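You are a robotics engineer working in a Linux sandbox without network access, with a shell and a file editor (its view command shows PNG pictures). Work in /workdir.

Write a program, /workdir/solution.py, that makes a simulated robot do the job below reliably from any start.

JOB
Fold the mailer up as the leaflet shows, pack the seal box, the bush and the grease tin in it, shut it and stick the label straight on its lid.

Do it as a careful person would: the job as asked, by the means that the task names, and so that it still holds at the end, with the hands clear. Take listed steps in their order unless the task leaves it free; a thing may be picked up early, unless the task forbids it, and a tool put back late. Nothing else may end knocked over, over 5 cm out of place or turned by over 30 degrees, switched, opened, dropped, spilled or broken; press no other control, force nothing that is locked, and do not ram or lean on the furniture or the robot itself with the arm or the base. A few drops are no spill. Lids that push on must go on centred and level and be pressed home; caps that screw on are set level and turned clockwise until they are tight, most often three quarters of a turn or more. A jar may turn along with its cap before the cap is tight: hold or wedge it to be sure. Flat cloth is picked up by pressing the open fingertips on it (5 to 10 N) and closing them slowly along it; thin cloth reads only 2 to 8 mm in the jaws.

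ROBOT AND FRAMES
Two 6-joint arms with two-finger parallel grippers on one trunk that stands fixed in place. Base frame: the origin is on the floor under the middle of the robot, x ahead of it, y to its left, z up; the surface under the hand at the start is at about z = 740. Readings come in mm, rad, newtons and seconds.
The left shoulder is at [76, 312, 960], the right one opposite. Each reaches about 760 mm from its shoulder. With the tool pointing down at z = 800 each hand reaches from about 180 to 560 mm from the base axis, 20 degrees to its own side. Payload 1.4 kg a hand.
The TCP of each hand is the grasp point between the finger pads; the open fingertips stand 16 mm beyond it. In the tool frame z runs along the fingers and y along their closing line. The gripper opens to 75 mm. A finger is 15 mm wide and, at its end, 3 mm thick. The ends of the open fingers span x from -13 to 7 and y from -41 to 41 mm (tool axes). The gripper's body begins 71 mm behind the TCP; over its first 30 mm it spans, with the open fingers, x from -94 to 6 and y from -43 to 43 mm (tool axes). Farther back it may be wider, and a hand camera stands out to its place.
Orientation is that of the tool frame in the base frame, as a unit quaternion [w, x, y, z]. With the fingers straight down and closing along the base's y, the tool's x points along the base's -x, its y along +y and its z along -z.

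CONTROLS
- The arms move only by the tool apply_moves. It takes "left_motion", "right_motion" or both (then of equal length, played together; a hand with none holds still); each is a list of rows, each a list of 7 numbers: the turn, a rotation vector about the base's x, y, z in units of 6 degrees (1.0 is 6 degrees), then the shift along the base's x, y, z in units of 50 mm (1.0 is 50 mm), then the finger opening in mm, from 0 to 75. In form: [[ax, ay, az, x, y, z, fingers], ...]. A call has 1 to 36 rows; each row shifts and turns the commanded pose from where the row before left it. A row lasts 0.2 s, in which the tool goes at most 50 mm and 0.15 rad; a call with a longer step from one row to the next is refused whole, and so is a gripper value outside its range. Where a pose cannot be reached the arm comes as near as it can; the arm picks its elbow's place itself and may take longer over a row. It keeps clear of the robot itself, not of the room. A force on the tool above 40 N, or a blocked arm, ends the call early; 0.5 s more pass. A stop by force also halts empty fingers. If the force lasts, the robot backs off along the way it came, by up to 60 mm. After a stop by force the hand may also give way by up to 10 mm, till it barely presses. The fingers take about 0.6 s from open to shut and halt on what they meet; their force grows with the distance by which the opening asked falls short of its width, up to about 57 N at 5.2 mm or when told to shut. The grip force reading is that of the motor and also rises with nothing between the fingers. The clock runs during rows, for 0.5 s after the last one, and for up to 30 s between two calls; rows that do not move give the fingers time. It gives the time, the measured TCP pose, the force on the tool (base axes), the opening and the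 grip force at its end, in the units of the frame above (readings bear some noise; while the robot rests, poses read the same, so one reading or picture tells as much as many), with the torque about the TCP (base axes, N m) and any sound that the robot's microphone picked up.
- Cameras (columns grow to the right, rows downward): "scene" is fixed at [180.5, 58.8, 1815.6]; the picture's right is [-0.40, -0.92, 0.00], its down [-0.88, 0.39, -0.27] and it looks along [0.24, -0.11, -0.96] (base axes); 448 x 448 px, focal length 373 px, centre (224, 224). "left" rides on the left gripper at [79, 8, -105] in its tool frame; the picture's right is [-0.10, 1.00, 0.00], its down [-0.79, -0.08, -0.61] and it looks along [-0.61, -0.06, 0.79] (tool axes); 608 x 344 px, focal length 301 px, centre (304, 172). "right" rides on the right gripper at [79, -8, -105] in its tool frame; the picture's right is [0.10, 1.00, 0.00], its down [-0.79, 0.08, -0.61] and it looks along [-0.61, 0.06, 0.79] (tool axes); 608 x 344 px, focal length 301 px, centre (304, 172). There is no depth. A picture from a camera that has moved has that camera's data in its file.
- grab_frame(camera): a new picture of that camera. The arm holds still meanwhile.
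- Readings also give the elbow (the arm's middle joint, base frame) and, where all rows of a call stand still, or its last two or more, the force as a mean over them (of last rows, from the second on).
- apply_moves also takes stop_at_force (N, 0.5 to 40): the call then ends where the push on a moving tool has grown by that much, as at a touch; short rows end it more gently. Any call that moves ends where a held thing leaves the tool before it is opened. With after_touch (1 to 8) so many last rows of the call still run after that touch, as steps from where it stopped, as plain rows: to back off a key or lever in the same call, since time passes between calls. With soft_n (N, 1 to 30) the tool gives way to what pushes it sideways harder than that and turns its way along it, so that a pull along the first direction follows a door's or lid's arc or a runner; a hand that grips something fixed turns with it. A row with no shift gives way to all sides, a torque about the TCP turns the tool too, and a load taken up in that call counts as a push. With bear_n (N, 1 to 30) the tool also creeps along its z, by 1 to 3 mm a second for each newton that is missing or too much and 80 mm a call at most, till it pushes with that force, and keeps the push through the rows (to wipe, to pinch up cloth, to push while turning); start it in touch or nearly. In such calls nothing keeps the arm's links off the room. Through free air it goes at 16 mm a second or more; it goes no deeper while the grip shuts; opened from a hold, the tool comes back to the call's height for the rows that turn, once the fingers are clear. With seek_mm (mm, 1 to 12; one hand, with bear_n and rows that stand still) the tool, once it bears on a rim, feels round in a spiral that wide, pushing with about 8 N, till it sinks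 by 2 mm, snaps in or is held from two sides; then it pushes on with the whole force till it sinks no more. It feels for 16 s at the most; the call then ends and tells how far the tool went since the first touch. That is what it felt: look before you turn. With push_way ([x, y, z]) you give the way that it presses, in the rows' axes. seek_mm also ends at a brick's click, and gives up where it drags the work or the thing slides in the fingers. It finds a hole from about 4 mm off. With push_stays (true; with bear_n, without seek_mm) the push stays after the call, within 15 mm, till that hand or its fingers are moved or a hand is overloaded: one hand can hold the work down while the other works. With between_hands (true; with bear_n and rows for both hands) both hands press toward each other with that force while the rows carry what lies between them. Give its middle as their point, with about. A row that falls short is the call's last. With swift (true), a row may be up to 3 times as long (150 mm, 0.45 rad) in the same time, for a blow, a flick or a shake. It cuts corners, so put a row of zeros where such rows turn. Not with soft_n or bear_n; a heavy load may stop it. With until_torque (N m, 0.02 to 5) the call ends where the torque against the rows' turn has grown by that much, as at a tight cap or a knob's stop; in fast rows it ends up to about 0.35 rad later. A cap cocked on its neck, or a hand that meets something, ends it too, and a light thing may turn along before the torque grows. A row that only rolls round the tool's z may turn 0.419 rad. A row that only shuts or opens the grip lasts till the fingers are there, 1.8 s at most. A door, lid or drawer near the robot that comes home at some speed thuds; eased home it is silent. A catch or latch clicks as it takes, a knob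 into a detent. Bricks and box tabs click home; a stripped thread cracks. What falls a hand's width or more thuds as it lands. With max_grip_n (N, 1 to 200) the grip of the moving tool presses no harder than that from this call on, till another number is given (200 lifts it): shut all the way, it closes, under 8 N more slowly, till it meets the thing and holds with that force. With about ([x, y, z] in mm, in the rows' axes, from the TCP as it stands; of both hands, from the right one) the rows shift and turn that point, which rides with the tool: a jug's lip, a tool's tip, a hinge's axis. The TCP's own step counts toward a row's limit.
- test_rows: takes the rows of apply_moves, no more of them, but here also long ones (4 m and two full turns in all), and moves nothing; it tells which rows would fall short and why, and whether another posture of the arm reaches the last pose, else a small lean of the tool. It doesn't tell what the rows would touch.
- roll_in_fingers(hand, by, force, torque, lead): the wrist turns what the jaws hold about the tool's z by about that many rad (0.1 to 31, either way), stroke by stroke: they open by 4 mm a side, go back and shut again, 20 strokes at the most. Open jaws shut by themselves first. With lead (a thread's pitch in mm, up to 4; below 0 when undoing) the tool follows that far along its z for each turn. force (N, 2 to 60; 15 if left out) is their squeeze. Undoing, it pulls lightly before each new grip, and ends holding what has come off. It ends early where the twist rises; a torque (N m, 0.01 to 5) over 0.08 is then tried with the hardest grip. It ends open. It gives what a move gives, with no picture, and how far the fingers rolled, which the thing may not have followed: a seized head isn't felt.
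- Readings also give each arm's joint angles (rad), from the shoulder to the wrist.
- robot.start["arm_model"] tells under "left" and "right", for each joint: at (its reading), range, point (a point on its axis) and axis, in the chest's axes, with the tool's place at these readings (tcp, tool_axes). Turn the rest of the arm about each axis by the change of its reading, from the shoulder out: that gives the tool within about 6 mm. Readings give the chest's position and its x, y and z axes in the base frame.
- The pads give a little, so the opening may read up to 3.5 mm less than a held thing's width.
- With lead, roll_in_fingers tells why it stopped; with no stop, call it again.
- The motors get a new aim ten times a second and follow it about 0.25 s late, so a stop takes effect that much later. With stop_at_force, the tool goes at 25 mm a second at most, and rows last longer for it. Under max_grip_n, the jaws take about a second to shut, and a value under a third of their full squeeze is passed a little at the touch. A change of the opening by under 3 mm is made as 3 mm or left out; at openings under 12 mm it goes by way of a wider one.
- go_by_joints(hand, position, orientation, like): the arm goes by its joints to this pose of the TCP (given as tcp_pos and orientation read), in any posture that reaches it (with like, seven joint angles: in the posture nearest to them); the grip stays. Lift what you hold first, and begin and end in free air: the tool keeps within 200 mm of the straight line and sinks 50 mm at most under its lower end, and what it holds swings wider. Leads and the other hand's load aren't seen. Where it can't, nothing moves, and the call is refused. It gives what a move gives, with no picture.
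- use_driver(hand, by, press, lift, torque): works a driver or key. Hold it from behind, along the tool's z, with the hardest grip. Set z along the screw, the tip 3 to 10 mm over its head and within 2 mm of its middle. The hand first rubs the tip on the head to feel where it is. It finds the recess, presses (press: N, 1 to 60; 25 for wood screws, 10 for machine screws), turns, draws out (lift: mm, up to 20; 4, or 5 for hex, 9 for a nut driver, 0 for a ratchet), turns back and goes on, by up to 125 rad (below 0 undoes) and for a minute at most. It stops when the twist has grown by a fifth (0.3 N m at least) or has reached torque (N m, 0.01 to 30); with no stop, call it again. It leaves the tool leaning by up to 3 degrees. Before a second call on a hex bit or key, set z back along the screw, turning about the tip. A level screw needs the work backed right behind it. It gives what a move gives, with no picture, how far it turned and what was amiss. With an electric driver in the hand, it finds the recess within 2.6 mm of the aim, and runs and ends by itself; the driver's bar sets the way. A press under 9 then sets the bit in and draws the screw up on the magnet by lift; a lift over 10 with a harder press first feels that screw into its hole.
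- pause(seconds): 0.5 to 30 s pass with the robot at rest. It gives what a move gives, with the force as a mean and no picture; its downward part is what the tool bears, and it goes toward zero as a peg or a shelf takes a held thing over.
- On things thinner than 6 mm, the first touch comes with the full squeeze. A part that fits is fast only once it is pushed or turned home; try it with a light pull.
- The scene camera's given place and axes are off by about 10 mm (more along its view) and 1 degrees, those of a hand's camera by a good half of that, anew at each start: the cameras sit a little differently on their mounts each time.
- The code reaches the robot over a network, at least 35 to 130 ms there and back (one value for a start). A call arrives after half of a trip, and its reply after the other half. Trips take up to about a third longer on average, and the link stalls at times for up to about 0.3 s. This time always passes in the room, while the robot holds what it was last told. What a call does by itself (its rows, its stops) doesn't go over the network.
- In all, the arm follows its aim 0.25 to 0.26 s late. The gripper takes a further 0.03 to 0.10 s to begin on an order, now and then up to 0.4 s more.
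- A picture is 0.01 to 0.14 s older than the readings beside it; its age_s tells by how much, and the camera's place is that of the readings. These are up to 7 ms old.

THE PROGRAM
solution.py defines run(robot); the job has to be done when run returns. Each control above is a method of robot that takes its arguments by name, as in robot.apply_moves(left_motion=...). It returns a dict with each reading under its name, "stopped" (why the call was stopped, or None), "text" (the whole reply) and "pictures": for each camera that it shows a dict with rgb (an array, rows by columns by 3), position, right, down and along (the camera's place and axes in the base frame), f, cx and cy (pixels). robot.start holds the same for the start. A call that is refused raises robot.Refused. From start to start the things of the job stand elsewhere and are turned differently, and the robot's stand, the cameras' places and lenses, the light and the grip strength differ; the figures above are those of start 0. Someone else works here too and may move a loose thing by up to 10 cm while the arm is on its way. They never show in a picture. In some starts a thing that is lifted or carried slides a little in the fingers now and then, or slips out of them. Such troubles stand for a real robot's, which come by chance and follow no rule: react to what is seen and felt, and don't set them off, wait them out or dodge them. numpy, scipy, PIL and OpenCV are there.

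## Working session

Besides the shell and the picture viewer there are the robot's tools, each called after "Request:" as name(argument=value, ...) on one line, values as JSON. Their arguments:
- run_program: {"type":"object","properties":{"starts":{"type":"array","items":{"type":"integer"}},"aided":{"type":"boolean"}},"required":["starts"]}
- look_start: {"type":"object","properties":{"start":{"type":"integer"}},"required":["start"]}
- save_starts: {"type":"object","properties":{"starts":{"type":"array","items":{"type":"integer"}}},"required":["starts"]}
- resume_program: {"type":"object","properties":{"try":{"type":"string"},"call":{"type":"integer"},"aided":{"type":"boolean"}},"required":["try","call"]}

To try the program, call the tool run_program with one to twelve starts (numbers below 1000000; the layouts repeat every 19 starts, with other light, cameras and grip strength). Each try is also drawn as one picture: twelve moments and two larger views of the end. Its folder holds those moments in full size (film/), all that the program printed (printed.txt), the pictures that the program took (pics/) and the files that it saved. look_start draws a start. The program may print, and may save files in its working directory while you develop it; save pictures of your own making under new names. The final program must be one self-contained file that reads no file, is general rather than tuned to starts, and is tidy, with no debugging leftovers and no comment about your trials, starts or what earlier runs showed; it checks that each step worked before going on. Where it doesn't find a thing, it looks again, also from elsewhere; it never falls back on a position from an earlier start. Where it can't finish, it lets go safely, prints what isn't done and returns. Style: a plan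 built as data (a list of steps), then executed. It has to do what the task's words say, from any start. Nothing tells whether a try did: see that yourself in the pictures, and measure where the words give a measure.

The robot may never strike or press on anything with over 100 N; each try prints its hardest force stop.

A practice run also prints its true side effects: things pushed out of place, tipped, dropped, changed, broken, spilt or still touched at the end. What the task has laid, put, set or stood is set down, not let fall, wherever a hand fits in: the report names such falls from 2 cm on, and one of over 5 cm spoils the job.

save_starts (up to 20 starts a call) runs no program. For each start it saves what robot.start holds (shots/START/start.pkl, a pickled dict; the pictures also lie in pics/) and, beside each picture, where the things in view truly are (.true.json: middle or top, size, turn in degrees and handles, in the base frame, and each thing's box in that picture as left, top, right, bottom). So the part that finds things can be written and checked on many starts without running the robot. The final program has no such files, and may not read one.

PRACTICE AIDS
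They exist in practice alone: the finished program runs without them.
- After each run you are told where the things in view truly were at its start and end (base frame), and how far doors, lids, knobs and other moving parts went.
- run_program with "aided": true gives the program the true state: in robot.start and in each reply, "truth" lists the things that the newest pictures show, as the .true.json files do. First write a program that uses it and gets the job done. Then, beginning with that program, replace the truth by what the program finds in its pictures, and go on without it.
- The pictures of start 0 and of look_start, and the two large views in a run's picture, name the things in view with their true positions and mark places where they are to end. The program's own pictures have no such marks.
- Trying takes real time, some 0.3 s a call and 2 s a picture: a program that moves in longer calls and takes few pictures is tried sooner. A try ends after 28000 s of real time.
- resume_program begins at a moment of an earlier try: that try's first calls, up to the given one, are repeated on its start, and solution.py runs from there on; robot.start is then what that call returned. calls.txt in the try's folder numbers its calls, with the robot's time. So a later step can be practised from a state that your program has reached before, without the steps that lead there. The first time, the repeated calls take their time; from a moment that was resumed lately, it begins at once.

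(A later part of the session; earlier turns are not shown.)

View /workdir/tmp/a.png

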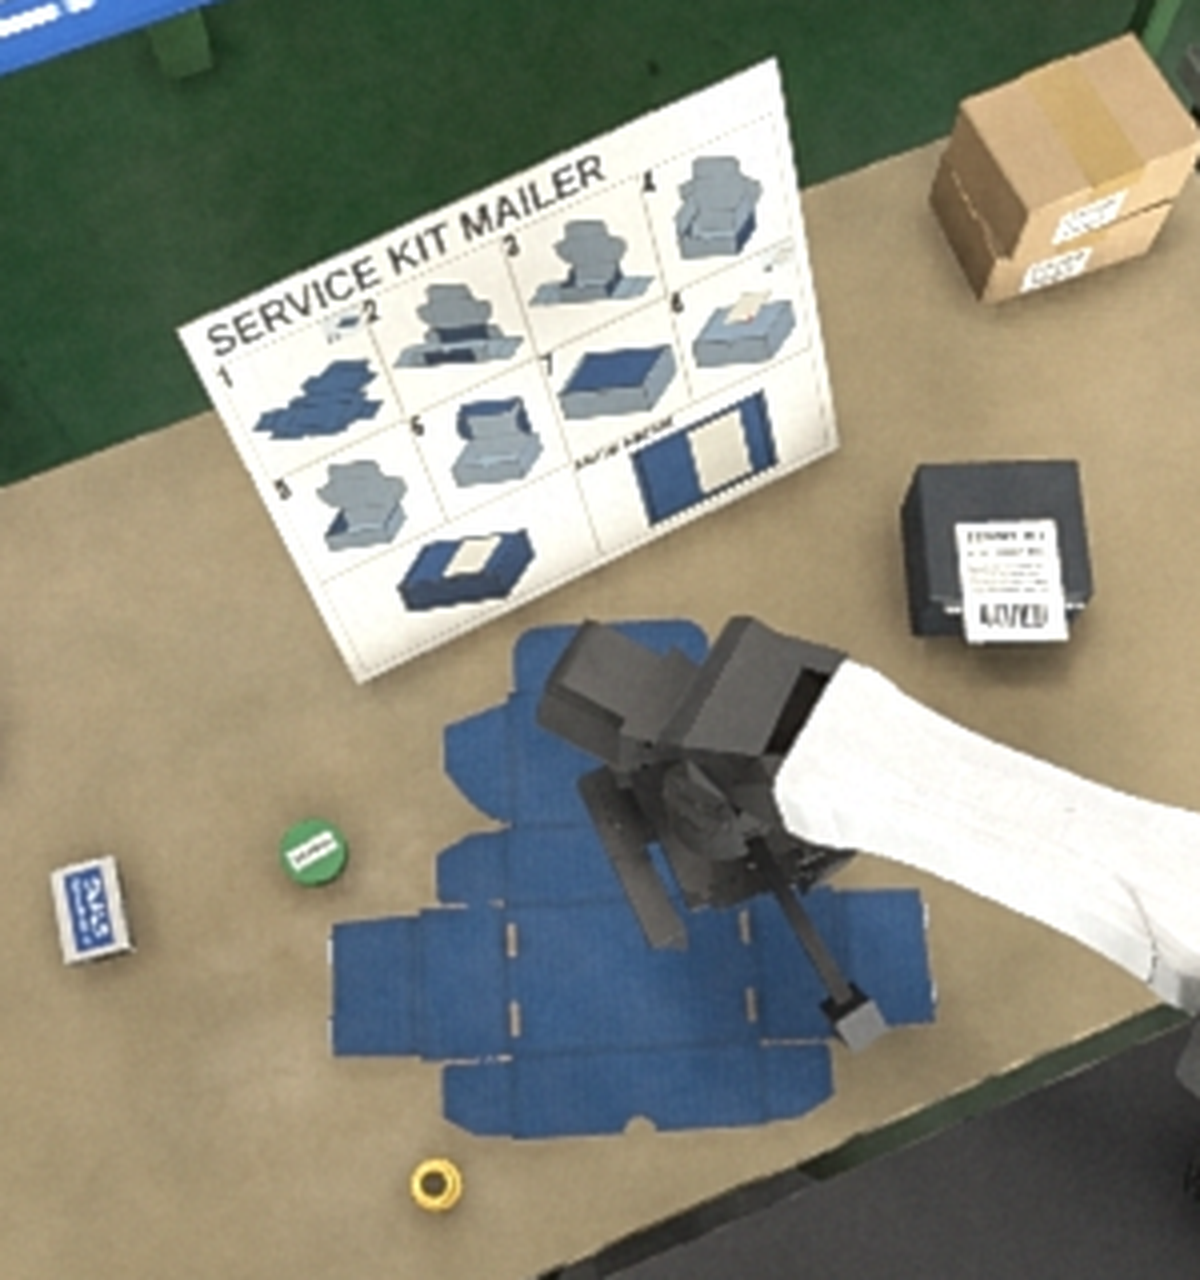

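View /workdir/tmp/all1.png

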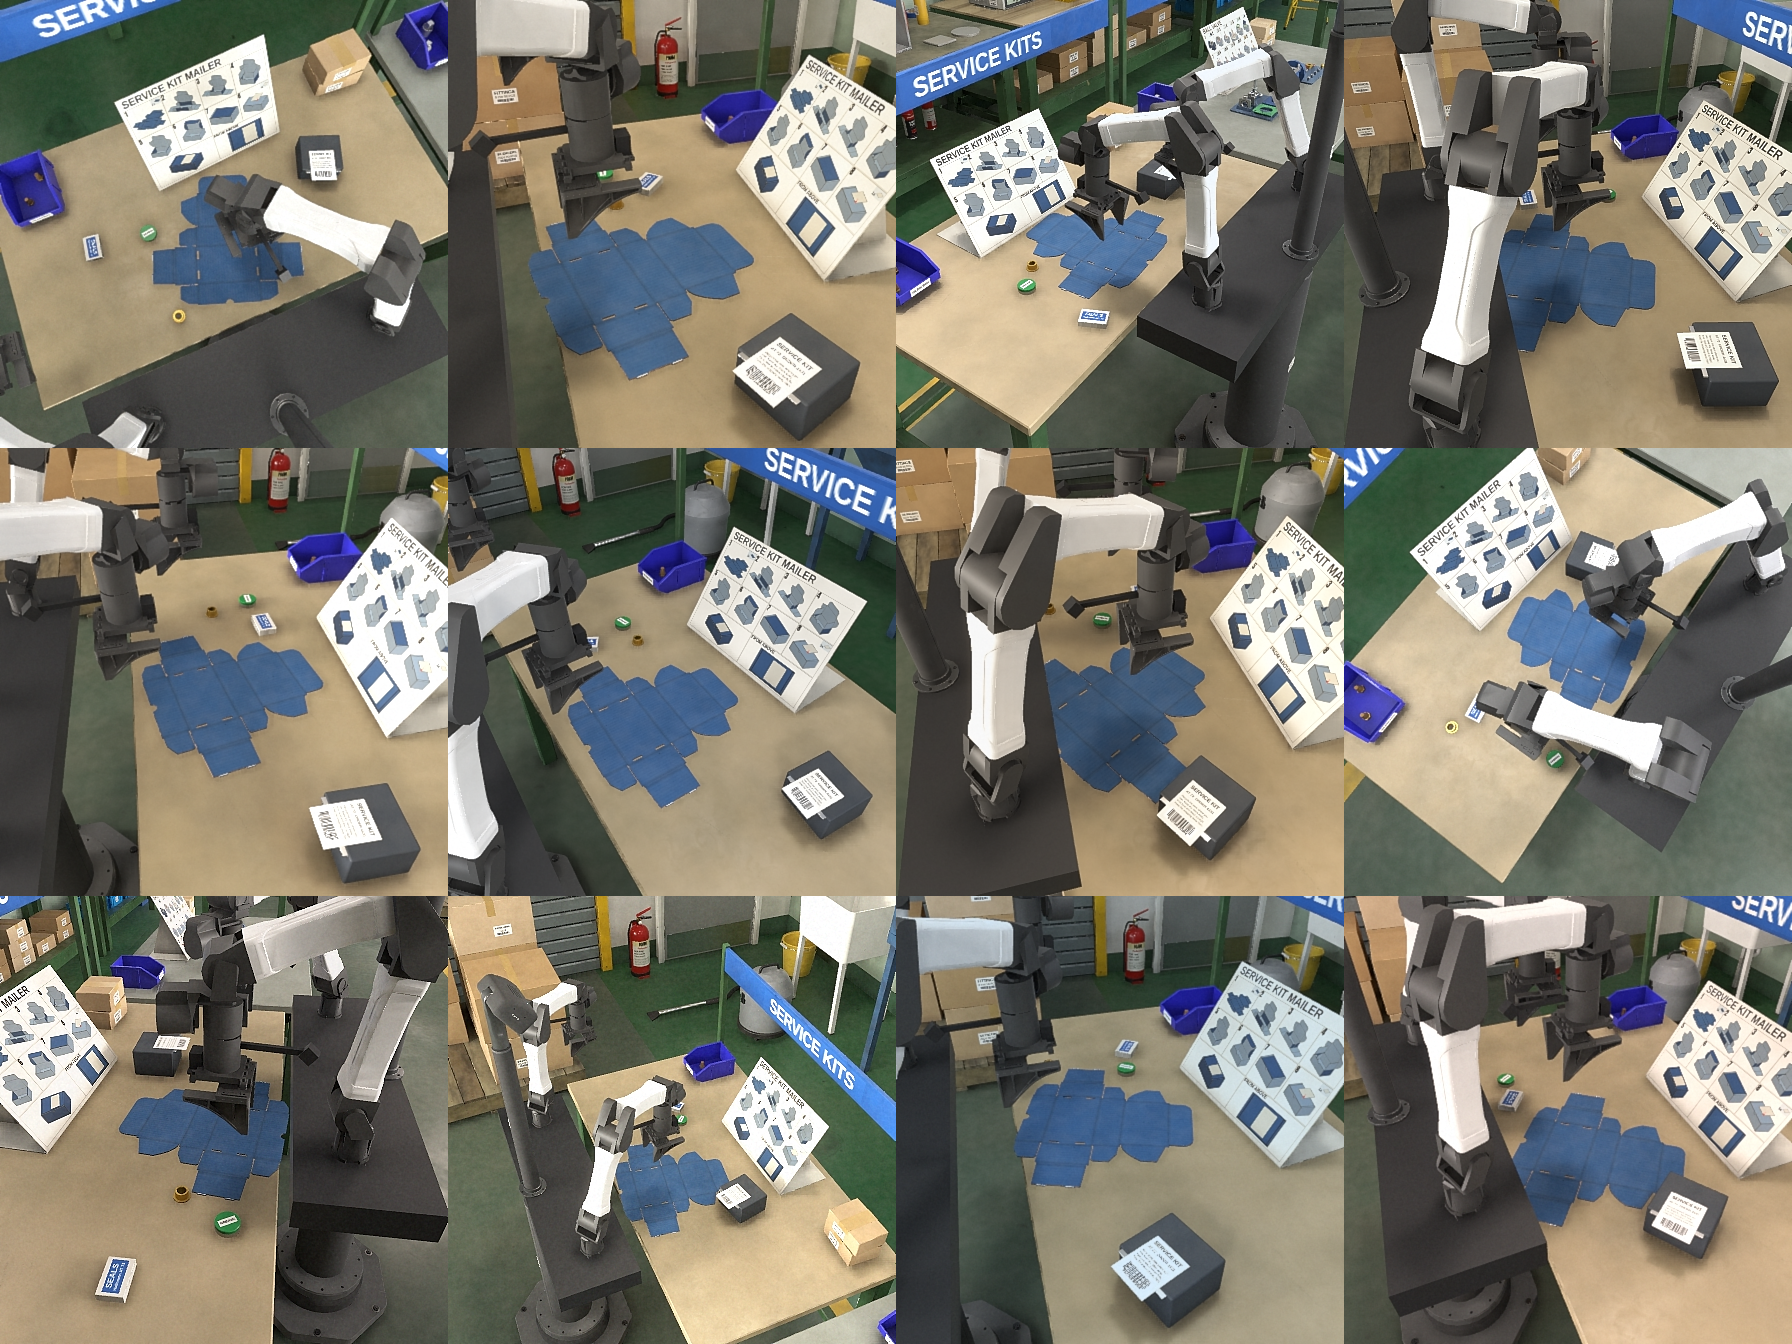

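View /workdir/tmp/all2.png

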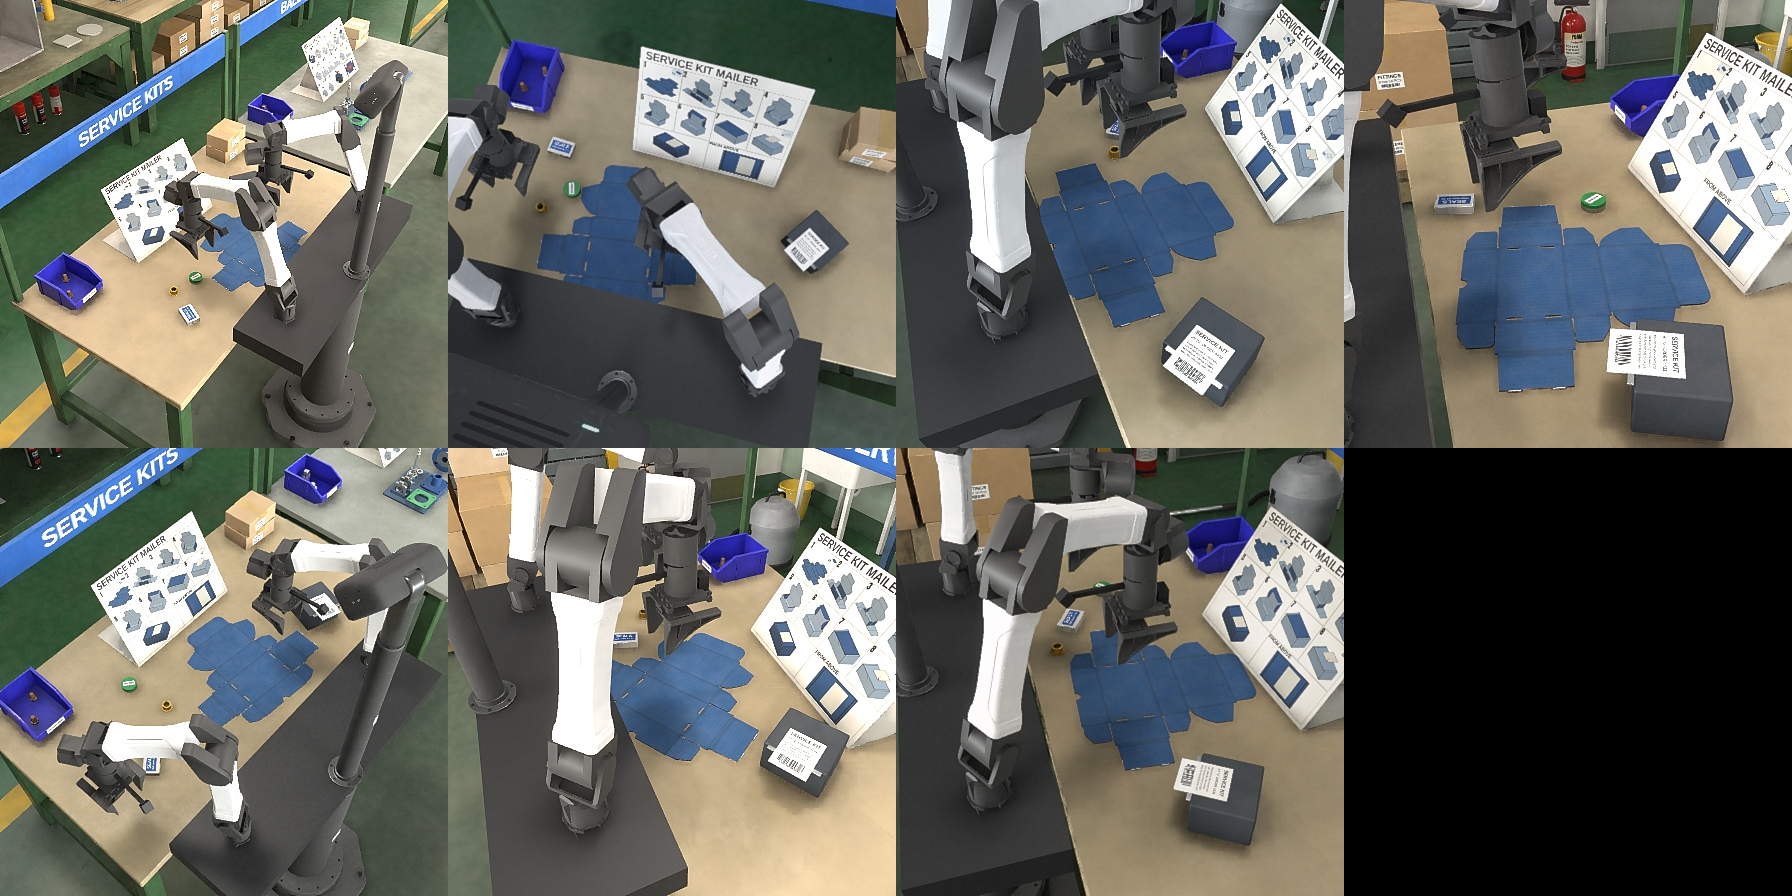

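```bash
cd /workdir; python3 -c "
import pickle,json,numpy as np,collections
D=collections.defaultdict(list)
for i in range(19):
  th={}
  for c in ['scene','right','left']:
    for x in json.load(open(f'shots/{i}/pics/000_{c}.true.json'))['things']: th[x['name']]=x
  m=th['mailer'];c=np.array(m['centre']);a=np.radians(m['yaw'])
  R=np.array([[np.cos(a),np.sin(a),0],[-np.sin(a),np.cos(a),0],[0,0,1]])
  for n,x in th.items():
    if n.startswith('mailer'):
      for k in ['centre','pivot','top']:
        if k in x: D[n,k].append(R@(np.array(x[k])-c))
      if 'handles' in x: D[n,'h'].append(R@(np.array(x['handles'][0])-c))
      if 'axis' in x: D[n,'ax'].append(R@np.array(x['axis'])); D[n,'so'].append(x['shut_open'])
    else: D[n,'x'].append([0])
  s=pickle.load(open(f'shots/{i}/start.pkl','rb'))
  print(i,s['left_tcp_pos'],s['right_tcp_pos'],s['chest position'],s['pictures']['scene']['position'],s['pictures']['scene']['f'],s['pictures']['left']['f'],s['pictures']['right']['f'], s['arm_model']['left']['point'][0],s['arm_model']['right']['point'][0])
for k in sorted(D): print(k,len(D[k]),np.round(np.mean(D[k],0),1),np.round(np.std(D[k],0),1))
"; pip list 2>/dev/null
```

```text
0 [247.1, 478.9, 1019.4] [324.0, -77.5, 954.9] [-0.0, 0.1, 959.8] [ 180.5   58.8 1815.6] 372.9 300.8 300.8 [60.0, 300.0, -40.9] [60.0, -300.0, -40.9]
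1 [228.7, 609.5, 955.1] [271.9, -17.8, 955.3] [-0.0, -0.1, 960.2] [ 223.1 -635.5 1354.4] 527.5 300.8 300.8 [60.0, 300.0, -40.9] [60.0, -300.0, -40.9]
2 [325.0, 298.5, 956.0] [272.7, -16.8, 954.9] [-0.1, 0.0, 959.8] [-378.8 1276.8 1778.5] 615.4 300.8 300.8 [60.0, 300.0, -40.9] [60.0, -300.0, -40.9]
3 [283.4, 276.9, 991.0] [273.3, 26.2, 956.0] [-0.0, 0.0, 960.1] [ 129.2 -595.9 1412.6] 425.1 300.8 300.8 [60.0, 300.0, -40.9] [60.0, -300.0, -40.9]
4 [372.9, 285.0, 955.1] [269.5, -46.4, 954.9] [0.0, -0.0, 960.0] [ 360.5 -666.7 1459.4] 468.2 300.8 300.8 [60.0, 300.0, -40.9] [60.0, -300.0, -40.9]
5 [252.3, 472.5, 987.6] [265.0, -70.1, 978.5] [-0.2, 0.0, 960.0] [ 165.2 -648.5 1548. ] 448.9 300.8 300.8 [60.0, 300.0, -40.9] [60.0, -300.0, -40.9]
6 [342.4, 204.4, 982.8] [311.1, -122.9, 955.2] [0.0, -0.1, 960.0] [ 167.  -682.9 1506.9] 456.8 300.8 300.8 [60.0, 300.0, -40.9] [60.0, -300.0, -40.9]
7 [279.0, 366.3, 955.1] [271.4, 32.6, 954.2] [-0.1, 0.0, 960.0] [ 207.3  395.3 1772.3] 371.0 300.8 300.8 [60.0, 300.0, -40.9] [60.0, -300.0, -40.9]
8 [248.4, 335.5, 954.8] [272.7, 2.6, 980.9] [0.1, 0.0, 960.0] [ 217.7  933.4 1387.6] 441.2 300.8 300.8 [60.0, 300.0, -40.9] [60.0, -300.0, -40.9]
9 [231.4, 496.2, 1012.6] [326.7, -75.8, 954.9] [-0.1, -0.1, 960.0] [ -151.4 -1401.1  2336.1] 615.4 300.8 300.8 [60.0, 300.0, -40.9] [60.0, -300.0, -40.9]
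10 [327.5, 341.6, 987.7] [272.5, -5.7, 955.3] [0.1, 0.1, 960.2] [ 263.2 -729.  1410.1] 484.9 300.8 300.8 [60.0, 300.0, -40.9] [60.0, -300.0, -40.9]
11 [268.4, 57.5, 1010.3] [277.2, -186.8, 1021.9] [-0.0, -0.1, 960.1] [  57.9 -798.2 1440.4] 426.1 300.8 300.8 [60.0, 300.0, -40.9] [60.0, -300.0, -40.9]
12 [372.4, 280.6, 955.1] [270.9, -44.1, 1000.1] [0.0, -0.1, 960.1] [-466.5 1429.3 2320.7] 615.4 300.8 300.8 [60.0, 300.0, -40.9] [60.0, -300.0, -40.9]
13 [331.7, 353.6, 954.9] [270.8, -42.5, 954.8] [0.1, 0.2, 959.9] [ 100.7  -94.4 1844.2] 415.6 300.8 300.8 [60.0, 300.0, -40.9] [60.0, -300.0, -40.9]
14 [315.1, 108.9, 955.8] [304.3, -138.6, 1016.4] [-0.1, 0.0, 960.2] [  85.8 -709.7 1493.4] 480.7 300.8 300.8 [60.0, 300.0, -40.9] [60.0, -300.0, -40.9]
15 [369.0, 258.5, 954.6] [270.2, -47.0, 955.2] [-0.0, -0.1, 960.1] [ 195.2 -677.7 1337.4] 585.4 300.8 300.8 [60.0, 300.0, -40.9] [60.0, -300.0, -40.9]
16 [280.2, 436.9, 954.2] [320.1, -230.0, 955.3] [0.1, -0.0, 960.0] [-283.2  720.2 2303.6] 615.4 300.8 300.8 [60.0, 300.0, -40.9] [60.0, -300.0, -40.9]
17 [350.3, 182.4, 954.7] [267.5, -57.6, 955.0] [-0.0, -0.1, 959.8] [  61.  -635.5 1411.3] 411.1 300.8 300.8 [60.0, 300.0, -40.9] [60.0, -300.0, -40.9]
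18 [290.9, 165.2, 982.0] [317.9, -105.3, 955.3] [0.2, 0.2, 960.1] [  97.7 -930.3 1658.1] 615.4 300.8 300.8 [60.0, 300.0, -40.9] [60.0, -300.0, -40.9]
('bush', 'x') 19 [0.] [0.]
('grease tin', 'x') 19 [0.] [0.]
('label', 'x') 19 [0.] [0.]
('mailer', 'centre') 19 [0. 0. 0.] [0. 0. 0.]
('mailer back wall', 'ax') 12 [1. 0. 0.] [0. 0. 0.]
('mailer back wall', 'centre') 12 [-0.2 83.8  0. ] [0.7 0.5 0. ]
('mailer back wall', 'pivot') 12 [-0.1 53.8  0. ] [0.6 0.4 0. ]
('mailer back wall', 'so') 12 [90.  0.] [0. 0.]
('mailer front wall', 'ax') 18 [-1. -0.  0.] [0. 0. 0.]
('mailer front wall', 'centre') 18 [  0.1 -83.2   0. ] [0.4 0.4 0. ]
('mailer front wall', 'pivot') 18 [  0.1 -54.1   0. ] [0.4 0.3 0. ]
('mailer front wall', 'so') 18 [90.  0.] [0. 0.]
('mailer inside', 'top') 19 [-0.1  3.9  2. ] [0.4 0.5 0. ]
('mailer left back ear', 'ax') 9 [-0.  1.  0.] [0. 0. 0.]
('mailer left back ear', 'centre') 9 [-111.2   82.     0. ] [0.5 0.8 0. ]
('mailer left back ear', 'h') 9 [-129.8   78.     0. ] [0.5 0.8 0. ]
('mailer left back ear', 'pivot') 9 [-87.6  84.2   0. ] [0.6 0.6 0. ]
('mailer left back ear', 'so') 9 [90.  0.] [0. 0.]
('mailer left front ear', 'ax') 12 [-0.  1.  0.] [0. 0. 0.]
('mailer left front ear', 'centre') 12 [-110.9  -82.6    0. ] [0.5 0.7 0. ]
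('mailer left front ear', 'h') 12 [-129.4  -78.8    0. ] [0.4 0.9 0. ]
('mailer left front ear', 'pivot') 12 [-87.2 -84.5   0. ] [0.3 0.7 0. ]
('mailer left front ear', 'so') 12 [90.  0.] [0. 0.]
('mailer left inner wall', 'ax') 11 [-0.  1.  0.] [0. 0. 0.]
('mailer left inner wall', 'centre') 11 [-185.8   -0.7    0. ] [0.5 0.8 0. ]
('mailer left inner wall', 'h') 11 [-207.1   -1.2    0. ] [0.5 0.9 0. ]
('mailer left inner wall', 'pivot') 11 [-156.8   -1.     0. ] [0.4 0.7 0. ]
('mailer left inner wall', 'so') 11 [90.  0.] [0. 0.]
('mailer left lid wing', 'ax') 3 [-0.  1.  0.] [0. 0. 0.]
('mailer left lid wing', 'centre') 3 [-101.6  166.     0. ] [0.2 0.4 0. ]
('mailer left lid wing', 'h') 3 [-121.9  176.5    0. ] [0.3 0.3 0. ]
('mailer left lid wing', 'pivot') 3 [-80.  163.6   0. ] [0.4 0.6 0. ]
('mailer left lid wing', 'so') 3 [90.  0.] [0. 0.]
('mailer left outer wall', 'ax') 16 [-0.  1.  0.] [0. 0. 0.]
('mailer left outer wall', 'centre') 16 [-120.7   -0.6    0. ] [0.4 0.6 0. ]
('mailer left outer wall', 'pivot') 16 [-90.8  -0.4   0. ] [0.4 0.6 0. ]
('mailer left outer wall', 'so') 16 [90.  0.] [0. 0.]
('mailer left wall top', 'ax') 13 [-0.  1.  0.] [0. 0. 0.]
('mailer left wall top', 'centre') 13 [-153.5   -0.6    0. ] [0.3 0.8 0. ]
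('mailer left wall top', 'pivot') 13 [-150.    -0.7    0. ] [0.4 0.8 0. ]
('mailer left wall top', 'so') 13 [90.  0.] [0. 0.]
('mailer lid', 'ax') 4 [ 1. -0.  0.] [0. 0. 0.]
('mailer lid', 'centre') 4 [ -0.4 165.4   0. ] [1.1 0.5 0. ]
('mailer lid', 'pivot') 4 [-1.00e-01  1.13e+02  0.00e+00] [0.6 0.4 0. ]
('mailer lid', 'so') 4 [90.  0.] [0. 0.]
('mailer right back ear', 'ax') 17 [ 0. -1.  0.] [0. 0. 0.]
('mailer right back ear', 'centre') 17 [110.9  82.4   0. ] [0.5 0.5 0. ]
('mailer right back ear', 'h') 17 [129.2  78.4   0. ] [0.6 0.8 0. ]
('mailer right back ear', 'pivot') 17 [87.1 84.4  0. ] [0.7 0.5 0. ]
('mailer right back ear', 'so') 17 [90.  0.] [0. 0.]
('mailer right front ear', 'ax') 17 [ 0. -1.  0.] [0. 0. 0.]
('mailer right front ear', 'centre') 17 [111.3 -81.9   0. ] [0.4 0.5 0. ]
('mailer right front ear', 'h') 17 [129.3 -78.    0. ] [0.3 0.7 0. ]
('mailer right front ear', 'pivot') 17 [ 87.6 -84.1   0. ] [0.5 0.4 0. ]
('mailer right front ear', 'so') 17 [90.  0.] [0. 0.]
('mailer right inner wall', 'ax') 16 [ 0. -1.  0.] [0. 0. 0.]
('mailer right inner wall', 'centre') 16 [185.5   0.2   0. ] [0.4 1.  0. ]
('mailer right inner wall', 'h') 16 [206.7   0.4   0. ] [0.5 1.1 0. ]
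('mailer right inner wall', 'pivot') 16 [156.5   0.3   0. ] [0.4 0.8 0. ]
('mailer right inner wall', 'so') 16 [90.  0.] [0. 0.]
('mailer right lid wing', 'ax') 5 [-0. -1.  0.] [0. 0. 0.]
('mailer right lid wing', 'centre') 5 [101.3 165.6   0. ] [0.6 0.4 0. ]
('mailer right lid wing', 'h') 5 [121.7 176.6   0. ] [0.8 0.7 0. ]
('mailer right lid wing', 'pivot') 5 [ 79.8 163.4   0. ] [0.7 0.3 0. ]
('mailer right lid wing', 'so') 5 [90.  0.] [0. 0.]
('mailer right outer wall', 'ax') 19 [ 0. -1.  0.] [0. 0. 0.]
('mailer right outer wall', 'centre') 19 [120.4   0.2   0. ] [0.3 0.7 0. ]
('mailer right outer wall', 'pivot') 19 [90.8  0.2  0. ] [0.4 0.6 0. ]
('mailer right outer wall', 'so') 19 [90.  0.] [0. 0.]
('mailer right wall top', 'ax') 18 [ 0. -1.  0.] [0. 0. 0.]
('mailer right wall top', 'centre') 18 [1.531e+02 1.000e-01 0.000e+00] [0.4 0.8 0. ]
('mailer right wall top', 'pivot') 18 [149.7   0.3   0. ] [0.3 0.8 0. ]
('mailer right wall top', 'so') 18 [90.  0.] [0. 0.]
('seal box', 'x') 19 [0.] [0.]
```

```bash
cd /workdir; python3 -c "
import numpy,scipy,cv2,PIL;print(numpy.__version__,scipy.__version__,cv2.__version__,PIL.__version__)
import pkgutil;print([m.name for m in pkgutil.iter_modules() if 'site-packages' in str(m.module_finder)])
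import pickle,numpy as np
s=pickle.load(open('shots/0/start.pkl','rb'))
p=s['pictures']['scene']
def bp(u,v,z):
    d=p['along']+p['right']*(u-p['cx'])/p['f']+p['down']*(v-p['cy'])/p['f']
    return p['position']+d*(z-p['position'][2])/d[2]
for uv in [(160,191),(280,132),(45,408),(446,233),(0,142),(375,28)]: print(bp(*uv,740))
"; which gcc g++ cc
```

```text
2.3.5 1.16.1 4.12.0 12.3.0
['OpenGL', 'PIL', 'absl', 'etils', 'fsspec', 'glfw', 'importlib_resources', 'mujoco', 'numpy', 'scipy', 'typing_extensions', 'zipp']
[626.56005979  76.70547234 740.        ]
[ 659.18937687 -348.54708746  740.        ]
[181.47385637 573.55257946 740.        ]
[ 159.96001801 -653.17412732  740.        ]
[986.85909619 483.01684542 740.        ]
[ 889.14148373 -830.60806504  740.        ]which: no gcc in (/usr/local/sbin:/usr/local/bin:/usr/sbin:/usr/bin:/sbin:/bin)
which: no g++ in (/usr/local/sbin:/usr/local/bin:/usr/sbin:/usr/bin:/sbin:/bin)
which: no cc in (/usr/local/sbin:/usr/local/bin:/usr/sbin:/usr/bin:/sbin:/bin)
```

```bash
cd /workdir; mkdir -p dev; cat > dev/base.py <<'EOF'
import numpy as np, pickle
from scipy.spatial.transform import Rotation as Rot
np.set_printoptions(precision=1, suppress=True, linewidth=200)
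def Rq(q): return Rot.from_quat([q[1],q[2],q[3],q[0]]).as_matrix()
def qR(R):
    x,y,z,w=Rot.from_matrix(R).as_quat(); return [float(w),float(x),float(y),float(z)]
def rx(d): return Rot.from_euler('x',d,degrees=True).as_matrix()
def ry(d): return Rot.from_euler('y',d,degrees=True).as_matrix()
def rz(d): return Rot.from_euler('z',d,degrees=True).as_matrix()
DOWN=np.diag([-1.,1,-1])
def A(*x): return np.array(x,float)
class Bot:
    def __init__(s,robot):
        s.r=robot; s.last=robot.start; s.cmd={}; s.grip={}
        s.log=[]
        for h in('left','right'):
            s.cmd[h]=s.pose(h); s.grip[h]=min(75,s.last[h+'_gripper_width'])
    def pose(s,h): return np.array(s.last[h+'_tcp_pos'],float),Rq(s.last[h+'_orientation'])
    def rows(s,h,path,step=25,rstep=0.1):
        p,R=s.cmd[h]; g=s.grip[h]; out=[]
        for w in path:
            P=p if w[0] is None else np.array(w[0],float); Q=R if w[1] is None else w[1]
            if len(w)>2 and w[2] is not None: g=w[2]
            rv=Rot.from_matrix(Q@R.T).as_rotvec(); d=P-p
            n=max(1,int(np.ceil(max(np.linalg.norm(d)/step,np.linalg.norm(rv)/rstep)-1e-6)))
            out+=[[*(np.degrees(rv)/6/n),*(d/50/n),g]]*n
            p,R=P,Q
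        s.cmd[h]=(p,R); s.grip[h]=g
        return [[float(x) for x in r] for r in out]
    def go(s,h,*path,step=25,rstep=0.1,say=True,**kw):
        rows=s.rows(h,path,step,rstep)
        for i in range(0,len(rows),36):
            s.last=s.r.apply_moves(**{h+'_motion':rows[i:i+36]},**kw)
            if s.last['stopped']: break
        if say: s.say(h)
        return s.last
    def say(s,h):
        p,R=s.pose(h); P,Q=s.cmd[h]
        print(h,'t',s.last['t'],'cmd',P,'err',p-P,'rerr',np.degrees(Rot.from_matrix(R@Q.T).as_rotvec()),'F',s.last[h+'_ft_force'],'w',s.last[h+'_gripper_width'],s.last['stopped'],[l for l in s.last['text'].split('\n') if not l.startswith(('left_','right_','t:','chest'))])
EOF
cat > dev/e1.py <<'EOF'
def run(robot):
    b=Bot(robot)
    R=rz(0)@ry(-25)@DOWN
    r=b.go('right',((450,-140,980),R))
    print(r['text']); print(r.keys(), r['pictures'].keys())
    print(r.get('truth'))
    r=robot.grab_frame(camera='right'); print(r.keys(), r['text'])
    R=rz(180)@DOWN
    for y in (-50,-150,-250):
        b.go('right',((600,y,900),ry(-32)@DOWN))
    b.go('right',((450,-150,950),DOWN))
    b.go('right',((400,-370,900),DOWN))
    b.go('right',((350,-250,900),DOWN,0))
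    b.go('right',((350,-250,900),DOWN,0))
    b.go('right',((350,-100,900),DOWN,0))
    b.go('left',((350,200,950),rz(-90)@ry(-40)@DOWN))
    robot.grab_frame(camera='scene')
EOF
cat dev/base.py dev/e1.py > solution.py
```

```text
(no output)
```

Request:
run_program(starts=[0], aided=true)

```text
start 0: the program ran to its end; ended at 20 s after 12 calls; force stops 0; side effects: none; picture: runs/002_start0/film.png
truly, at the start (base frame, mm): mailer middle [348.0, -16.0, 741.0], turned -110.0 degrees; seal box middle [540.0, 325.0, 748.0], turned 172.0 degrees; mailer inside top [352.0, -17.0, 743.0], turned -110.0 degrees; bush middle [264.0, 166.0, 749.0], turned 145.0 degrees; grease tin middle [518.0, 163.0, 749.0], turned 98.0 degrees; label middle [491.0, -373.0, 815.0], turned -111.0 degrees; mailer right outer wall middle [307.0, -129.0, 741.0], turned to -0.0 degrees (shut 90.0, open 0.0); mailer right wall top middle [296.0, -160.0, 741.0], turned to 0.0 degrees (shut 90.0, open 0.0); mailer right front ear middle [233.0, -93.0, 741.0], turned to -0.0 degrees (shut 90.0, open 0.0); mailer right back ear middle [388.0, -148.0, 741.0], turned to 0.0 degrees (shut 90.0, open 0.0); mailer front wall middle [270.0, 12.0, 741.0], turned to 0.0 degrees (shut 90.0, open 0.0); mailer back wall middle [427.0, -44.0, 741.0], turned to -0.0 degrees (shut 90.0, open 0.0); mailer right inner wall middle [285.0, -190.0, 741.0], turned to 0.0 degrees (shut 90.0, open 0.0); mailer right lid wing middle [470.0, -167.0, 741.0], turned to 0.0 degrees (shut 90.0, open 0.0); mailer lid middle [504.0, -71.0, 741.0], turned to -0.0 degrees (shut 90.0, open 0.0); mailer left outer wall middle [389.0, 98.0, 741.0], turned to -0.0 degrees (shut 90.0, open 0.0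)
truly, at the end (base frame, mm): mailer middle [348.0, -16.0, 741.0], turned -110.0 degrees; seal box middle [540.0, 325.0, 748.0], turned 172.0 degrees; mailer inside top [352.0, -17.0, 743.0], turned -110.0 degrees; bush middle [264.0, 166.0, 749.0], turned 145.0 degrees; grease tin middle [518.0, 163.0, 749.0], turned 98.0 degrees; label middle [491.0, -373.0, 815.0], turned -111.0 degrees; mailer right outer wall middle [307.0, -129.0, 741.0], turned to -0.0 degrees (shut 90.0, open 0.0); mailer right back ear middle [388.0, -148.0, 741.0], turned to 0.0 degrees (shut 90.0, open 0.0); mailer right wall top middle [296.0, -160.0, 741.0], turned to 0.0 degrees (shut 90.0, open 0.0); mailer back wall middle [427.0, -44.0, 741.0], turned to -0.0 degrees (shut 90.0, open 0.0); mailer right inner wall middle [285.0, -190.0, 741.0], turned to 0.0 degrees (shut 90.0, open 0.0); mailer right front ear middle [233.0, -93.0, 741.0], turned to -0.0 degrees (shut 90.0, open 0.0); mailer front wall middle [270.0, 12.0, 741.0], turned to 0.0 degrees (shut 90.0, open 0.0); mailer right lid wing middle [470.0, -167.0, 741.0], turned to 0.0 degrees (shut 90.0, open 0.0); mailer left inner wall middle [410.0, 159.0, 741.0], turned to 0.0 degrees (shut 90.0, open 0.0); mailer left wall top middle [400.0, 129.0, 741.0], turned to 0.0 degrees (shut 90.0, open 0.0)
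truly, parts that move: mailer right outer wall turns from 90 (shut) to 0 (open) degrees: -0 at the start, -0 to -0 on the way, -0 at the end; mailer right wall top turns from 90 (shut) to 0 (open) degrees: 0 at the start, 0 to 0 on the way, 0 at the end; mailer right front ear turns from 90 (shut) to 0 (open) degrees: -0 at the start, -0 to -0 on the way, -0 at the end; mailer right back ear turns from 90 (shut) to 0 (open) degrees: 0 at the start, 0 to 0 on the way, 0 at the end; mailer front wall turns from 90 (shut) to 0 (open) degrees: 0 at the start, 0 to 0 on the way, 0 at the end; mailer back wall turns from 90 (shut) to 0 (open) degrees: -0 at the start, -0 to -0 on the way, -0 at the end; mailer right inner wall turns from 90 (shut) to 0 (open) degrees: 0 at the start, 0 to 0 on the way, 0 at the end; mailer right lid wing turns from 90 (shut) to 0 (open) degrees: 0 at the start, 0 to 0 on the way, 0 at the end
_open': [90.0, 0.0]}, {'name': 'mailer right inner wall', 'centre': [285.0, -190.0, 741.0], 'handles': [[278.0, -210.0, 741.0]], 'moves': 'turns', 'axis': [-0.94, 0.34, 0.0], 'pivot': [295.0, -163.0, 741.0], 'now': 0.0, 'shut_open': [90.0, 0.0]}, {'name': 'mailer left lid wing', 'centre': [538.0, 24.0, 741.0], 'handles': [[555.0, 39.0, 741.0]], 'moves': 'turns', 'axis': [0.94, -0.34, 0.0], 'pivot': [529.0, 4.0, 741.0], 'now': 0.0, 'shut_open': [90.0, 0.0]}, {'name': 'mailer left back ear', 'centre': [463.0, 61.0, 741.0], 'handles': [[465.0, 80.0, 741.0]], 'moves': 'turns', 'axis': [0.94, -0.34, 0.0], 'pivot': [457.0, 38.0, 741.0], 'now': 0.0, 'shut_open': [90.0, 0.0]}]
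dict_keys(['stopped', 'text', 'taken', 'truth', 'pictures']) taken
right t 4.0 cmd [600. -50. 900.] err [-5.6 -5.4  9.8] rerr [ 0.8 -0.   0.2] F [-1.0, -1.0, -0.3] w 75.1 None ["right hand out of reach, approached as far as the arm can: row 8 (row 8: the arm can't take that pose from this posture; short by 9.0 mm and 0.0 rad)", "right joints allow a turn about the tool's z of: [1.571, 0.0]"]
right t 5.5 cmd [ 600. -150.  900.] err [-7.7 -4.1  1.4] rerr [-0.3  0.2 -0.5] F [3.6, 1.1, 1.1] w 75.1 None ["right joints allow a turn about the tool's z of: [1.745, -2.269]"]
right t 6.8 cmd [ 600. -250.  900.] err [-8.6 -4.8 -0.6] rerr [-0.3  0.8 -0.5] F [-1.6, 0.2, -0.4] w 75.1 None ["right joints allow a turn about the tool's z of: [1.92, -2.094]"]
right t 9.0 cmd [ 450. -150.  950.] err [-6.8 -8.   4.3] rerr [-0.2  0.   0. ] F [1.7, 1.2, 1.5] w 75.1 None ["right joints allow a turn about the tool's z of: [1.745, -2.443]"]
right t 11.5 cmd [ 400. -370.  900.] err [-8.3 -5.2  2.9] rerr [-0.5  0.7 -0.1] F [0.7, -0.5, -0.3] w 75.1 None ["right joints allow a turn about the tool's z of: [2.269, -1.92]"]
right t 13.3 cmd [ 350. -250.  900.] err [-7.3 -5.8  3.8] rerr [-0.3  0.6  0.2] F [0.5, -0.5, 0.2] w 0.0 None ["right joints allow a turn about the tool's z of: [1.92, -2.269]"]
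right t 14.0 cmd [ 350. -250.  900.] err [-7.4 -5.9  3.8] rerr [-0.3  0.6  0.2] F [0.4, -1.3, -0.1] w 0.0 None ["right joints allow a turn about the tool's z of: [1.92, -2.269]"]
right t 15.8 cmd [ 350. -100.  900.] err [-6.1 -5.2  4.2] rerr [-0.1  0.   0.2] F [-1.5, -2.1, -0.9] w 0.0 None ["right joints allow a turn about the tool's z of: [1.571, -2.618]"]
left t 20.0 cmd [350. 200. 950.] err [-0.4  0.9 -0.7] rerr [0.3 0.4 0.6] F [-2.8, -0.6, -0.9] w 75.1 None ["left joints allow a turn about the tool's z of: [0.524, -3.665]"]
```

```bash
cd /workdir; ls -R runs/002_start0; cat runs/002_start0/calls.txt; head -c 2500 runs/002_start0/printed.txt
```

```text
runs/002_start0:
calls.txt
film
film.png
pics
printed.txt
solution.py

runs/002_start0/film:
00_0s.png
01_0s.png
02_5s.png
03_5s.png
04_12s.png
05_12s.png
06_20s.png
07_20s.png
08_20s.png
09_20s.png
10_20s.png
11_20s.png

runs/002_start0/pics:
000_left.json
000_left.png
000_right.json
000_right.png
000_scene.json
000_scene.png
002_right.json
002_right.png
015_scene.json
015_scene.png
1 1.8 s apply_moves
2 1.8 s grab_frame
3 4.0 s apply_moves
4 5.5 s apply_moves
5 6.8 s apply_moves
6 9.0 s apply_moves
7 11.5 s apply_moves
8 13.3 s apply_moves
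9 14.0 s apply_moves
10 15.8 s apply_moves
11 20.0 s apply_moves
12 20.0 s grab_frame
right t 1.8 cmd [ 450. -140.  980.] err [-1.6  2.4 -1.7] rerr [-0.2  0.5  0.1] F [-1.4, -1.2, -0.6] w 75.1 None ["right joints allow a turn about the tool's z of: [1.571, -2.443]"]
t: 1.8
left_tcp_pos: [247.1, 478.9, 1019.4]
left_orientation: [0.001, -0.002, 1.0, 0.014]
left_ft_force: [0.5, -0.1, 0.9]
left_torque: [0.01, 0.02, -0.01]
left_gripper_width: 75.1
left_grasp_force: 0.0
left_joint angles: [-0.648, 0.07, 0.0, 1.597, 1.457, 1.592, -0.642]
left_elbow: [91.0, 323.0, 1223.1]
right_tcp_pos: [448.4, -137.6, 978.3]
right_orientation: [0.212, -0.001, 0.977, -0.002]
right_ft_force: [-1.4, -1.2, -0.6]
right_torque: [0.03, 0.03, 0.01]
right_gripper_width: 75.1
right_grasp_force: 0.0
right_joint angles: [0.426, 0.365, 0.0, 1.407, 0.977, 1.745, 0.391]
right_elbow: [164.2, -252.8, 1207.0]
right joints allow a turn about the tool's z of: [1.571, -2.443]
chest position: [-0.0, 0.1, 959.8]
chest axes: [[1.0, 0.0, 0.0], [0.0, 1.0, 0.0], [0.0, 0.0, 1.0]]
dict_keys(['stopped', 'text', 't', 'left_tcp_pos', 'left_orientation', 'left_ft_force', 'left_torque', 'left_gripper_width', 'left_grasp_force', 'left_joint angles', 'left_elbow', 'right_tcp_pos', 'right_orientation', 'right_ft_force', 'right_torque', 'right_gripper_width', 'right_grasp_force', 'right_joint angles', 'right_elbow', "right joints allow a turn about the tool's z of", 'chest position', 'chest axes', 'truth', 'pictures']) dict_keys([])
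[{'name': 'mailer', 'centre': [348.0, -16.0, 741.0], 'size': [181.0, 108.0, 3.0], 'yaw': -110.0, 'tilt': 0, 'foot_top_z': [740.0, 743.0]}, {'name': 'seal box', 'centre': [540.0, 325.0, 748.0], 'size': [70.0, 46.0, 17.0], 'yaw': 172.0, 'tilt': 0, 'foot_top_z': [740.0, 757.0]}, {'name': 'mailer inside', 'top': [352.0, -17.0, 743.0], 'size': [137.0, 81.0], 'yaw': -110.0}, {'name': 'bush', 'centre': [264.0, 166.0, 749.0], 'size': [34.0, 34.0, 18.0], 'yaw': 145.0, 'tilt': 0, 'foot_top_z': [740.0, 758.0]}, {'name': 'grease tin', 'centre': [518.0, 163.0, 749.0], 'size': [47.0, 47.0, 18.0], 'yaw': 98.0, 'tilt': 0, 'foot_top_z': [740.0, 758.0]}, {'name': 'label', 'centre': [491.0, -373.0, 815.0], 'size': [70.0, 90.0, 0.0], 'yaw': -111.0, 'tilt': 0, 'foot_top_z': [814.0, 816.0]}, {'name': 'mailer right lid wing', 'centre': [470.0, -167.0, 741.0], 'handles': [[474.0, -190.0, 741.0]], 'moves': 'turns', 'axis': [-0.94, 0.34, 0.0], 'pivot': [475.0, -146.0, 741.0], 'now': 0.0, 'shut_open': [90.0, 0.0]}, {'name': 'mailer right back ear', 'centre': [388.0, -148.0, 741.0], 'handles': [[378.
```

View /workdir/runs/002_start0/film.png

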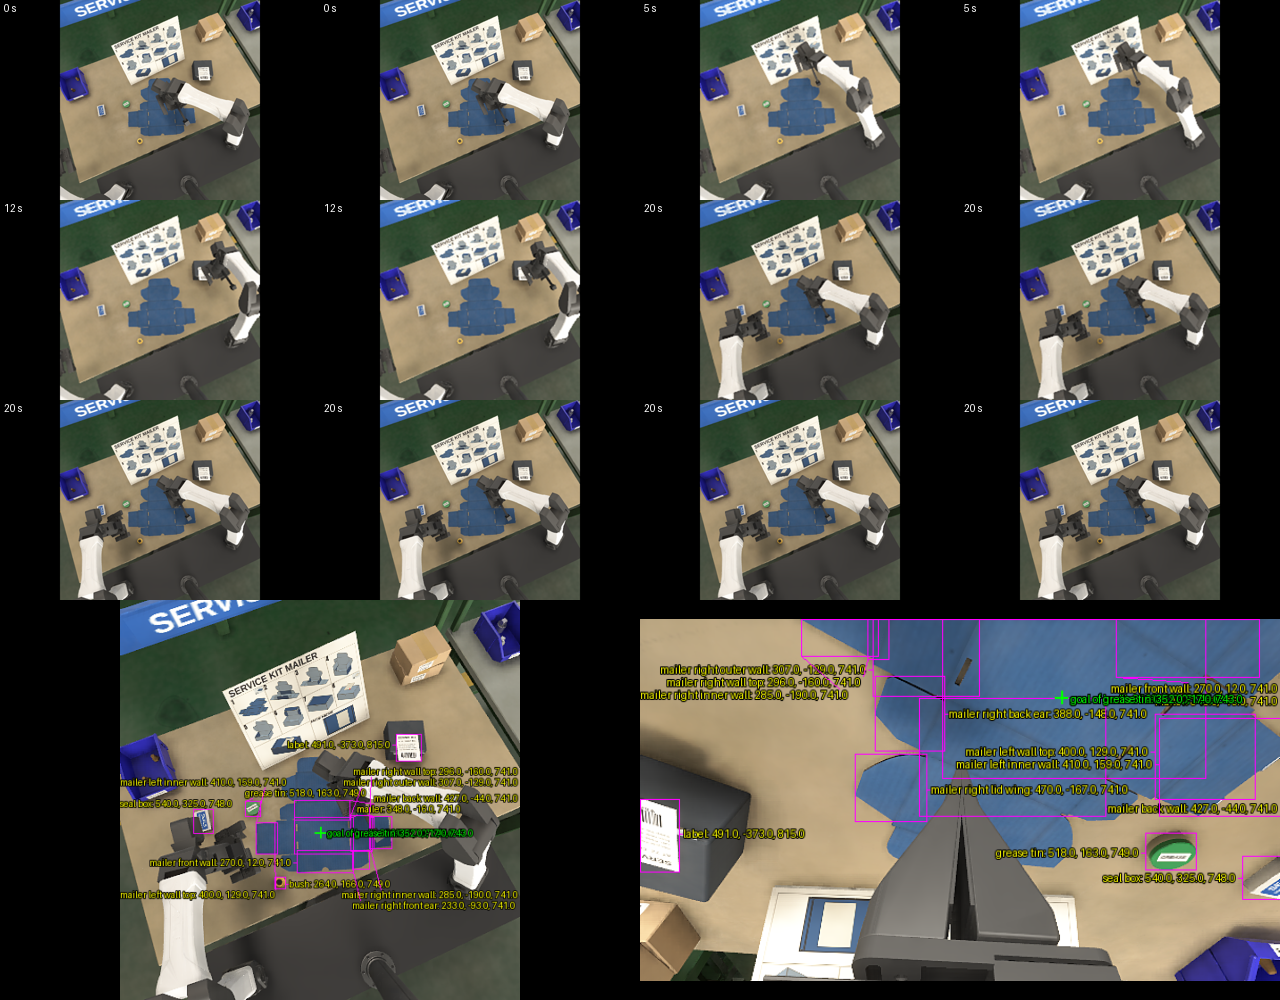

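```bash
cd /workdir; cat > dev/e1.py <<'EOF'
def run(robot):
    import os
    print(os.getcwd(), os.listdir('.'))
    b=Bot(robot)
    g=lambda c: robot.grab_frame(camera=c)
    for y in (-30,-140,-250):
        b.go('right',((520,y,960),ry(-25)@DOWN)); g('right')
    b.go('right',((450,-150,950),DOWN)); g('right')
    b.go('right',((400,-340,900),rz(-20)@DOWN)); g('right')
    b.go('right',((380,-330,800),rz(-20)@ry(-40)@DOWN)); g('right')
    b.go('right',((350,-250,900),DOWN,0))
    b.go('right',((350,-250,900),DOWN,0)); g('right')
    b.go('right',((350,-20,900),DOWN,0))
    b.go('left',((330,130,900),rz(-90)@ry(-40)@DOWN)); g('left')
    b.go('right',((350,-20,900),rz(90)@DOWN,0)); g('left')
    b.go('right',((350,-20,900),rz(90)@DOWN,75),(None,None),(None,None),(None,None)); g('left')
    b.go('right',((350,-20,900),rz(0)@DOWN,75)); g('left')
    robot.grab_frame(camera='scene')
EOF
cat dev/base.py dev/e1.py > solution.py
```

```text
(no output)
```

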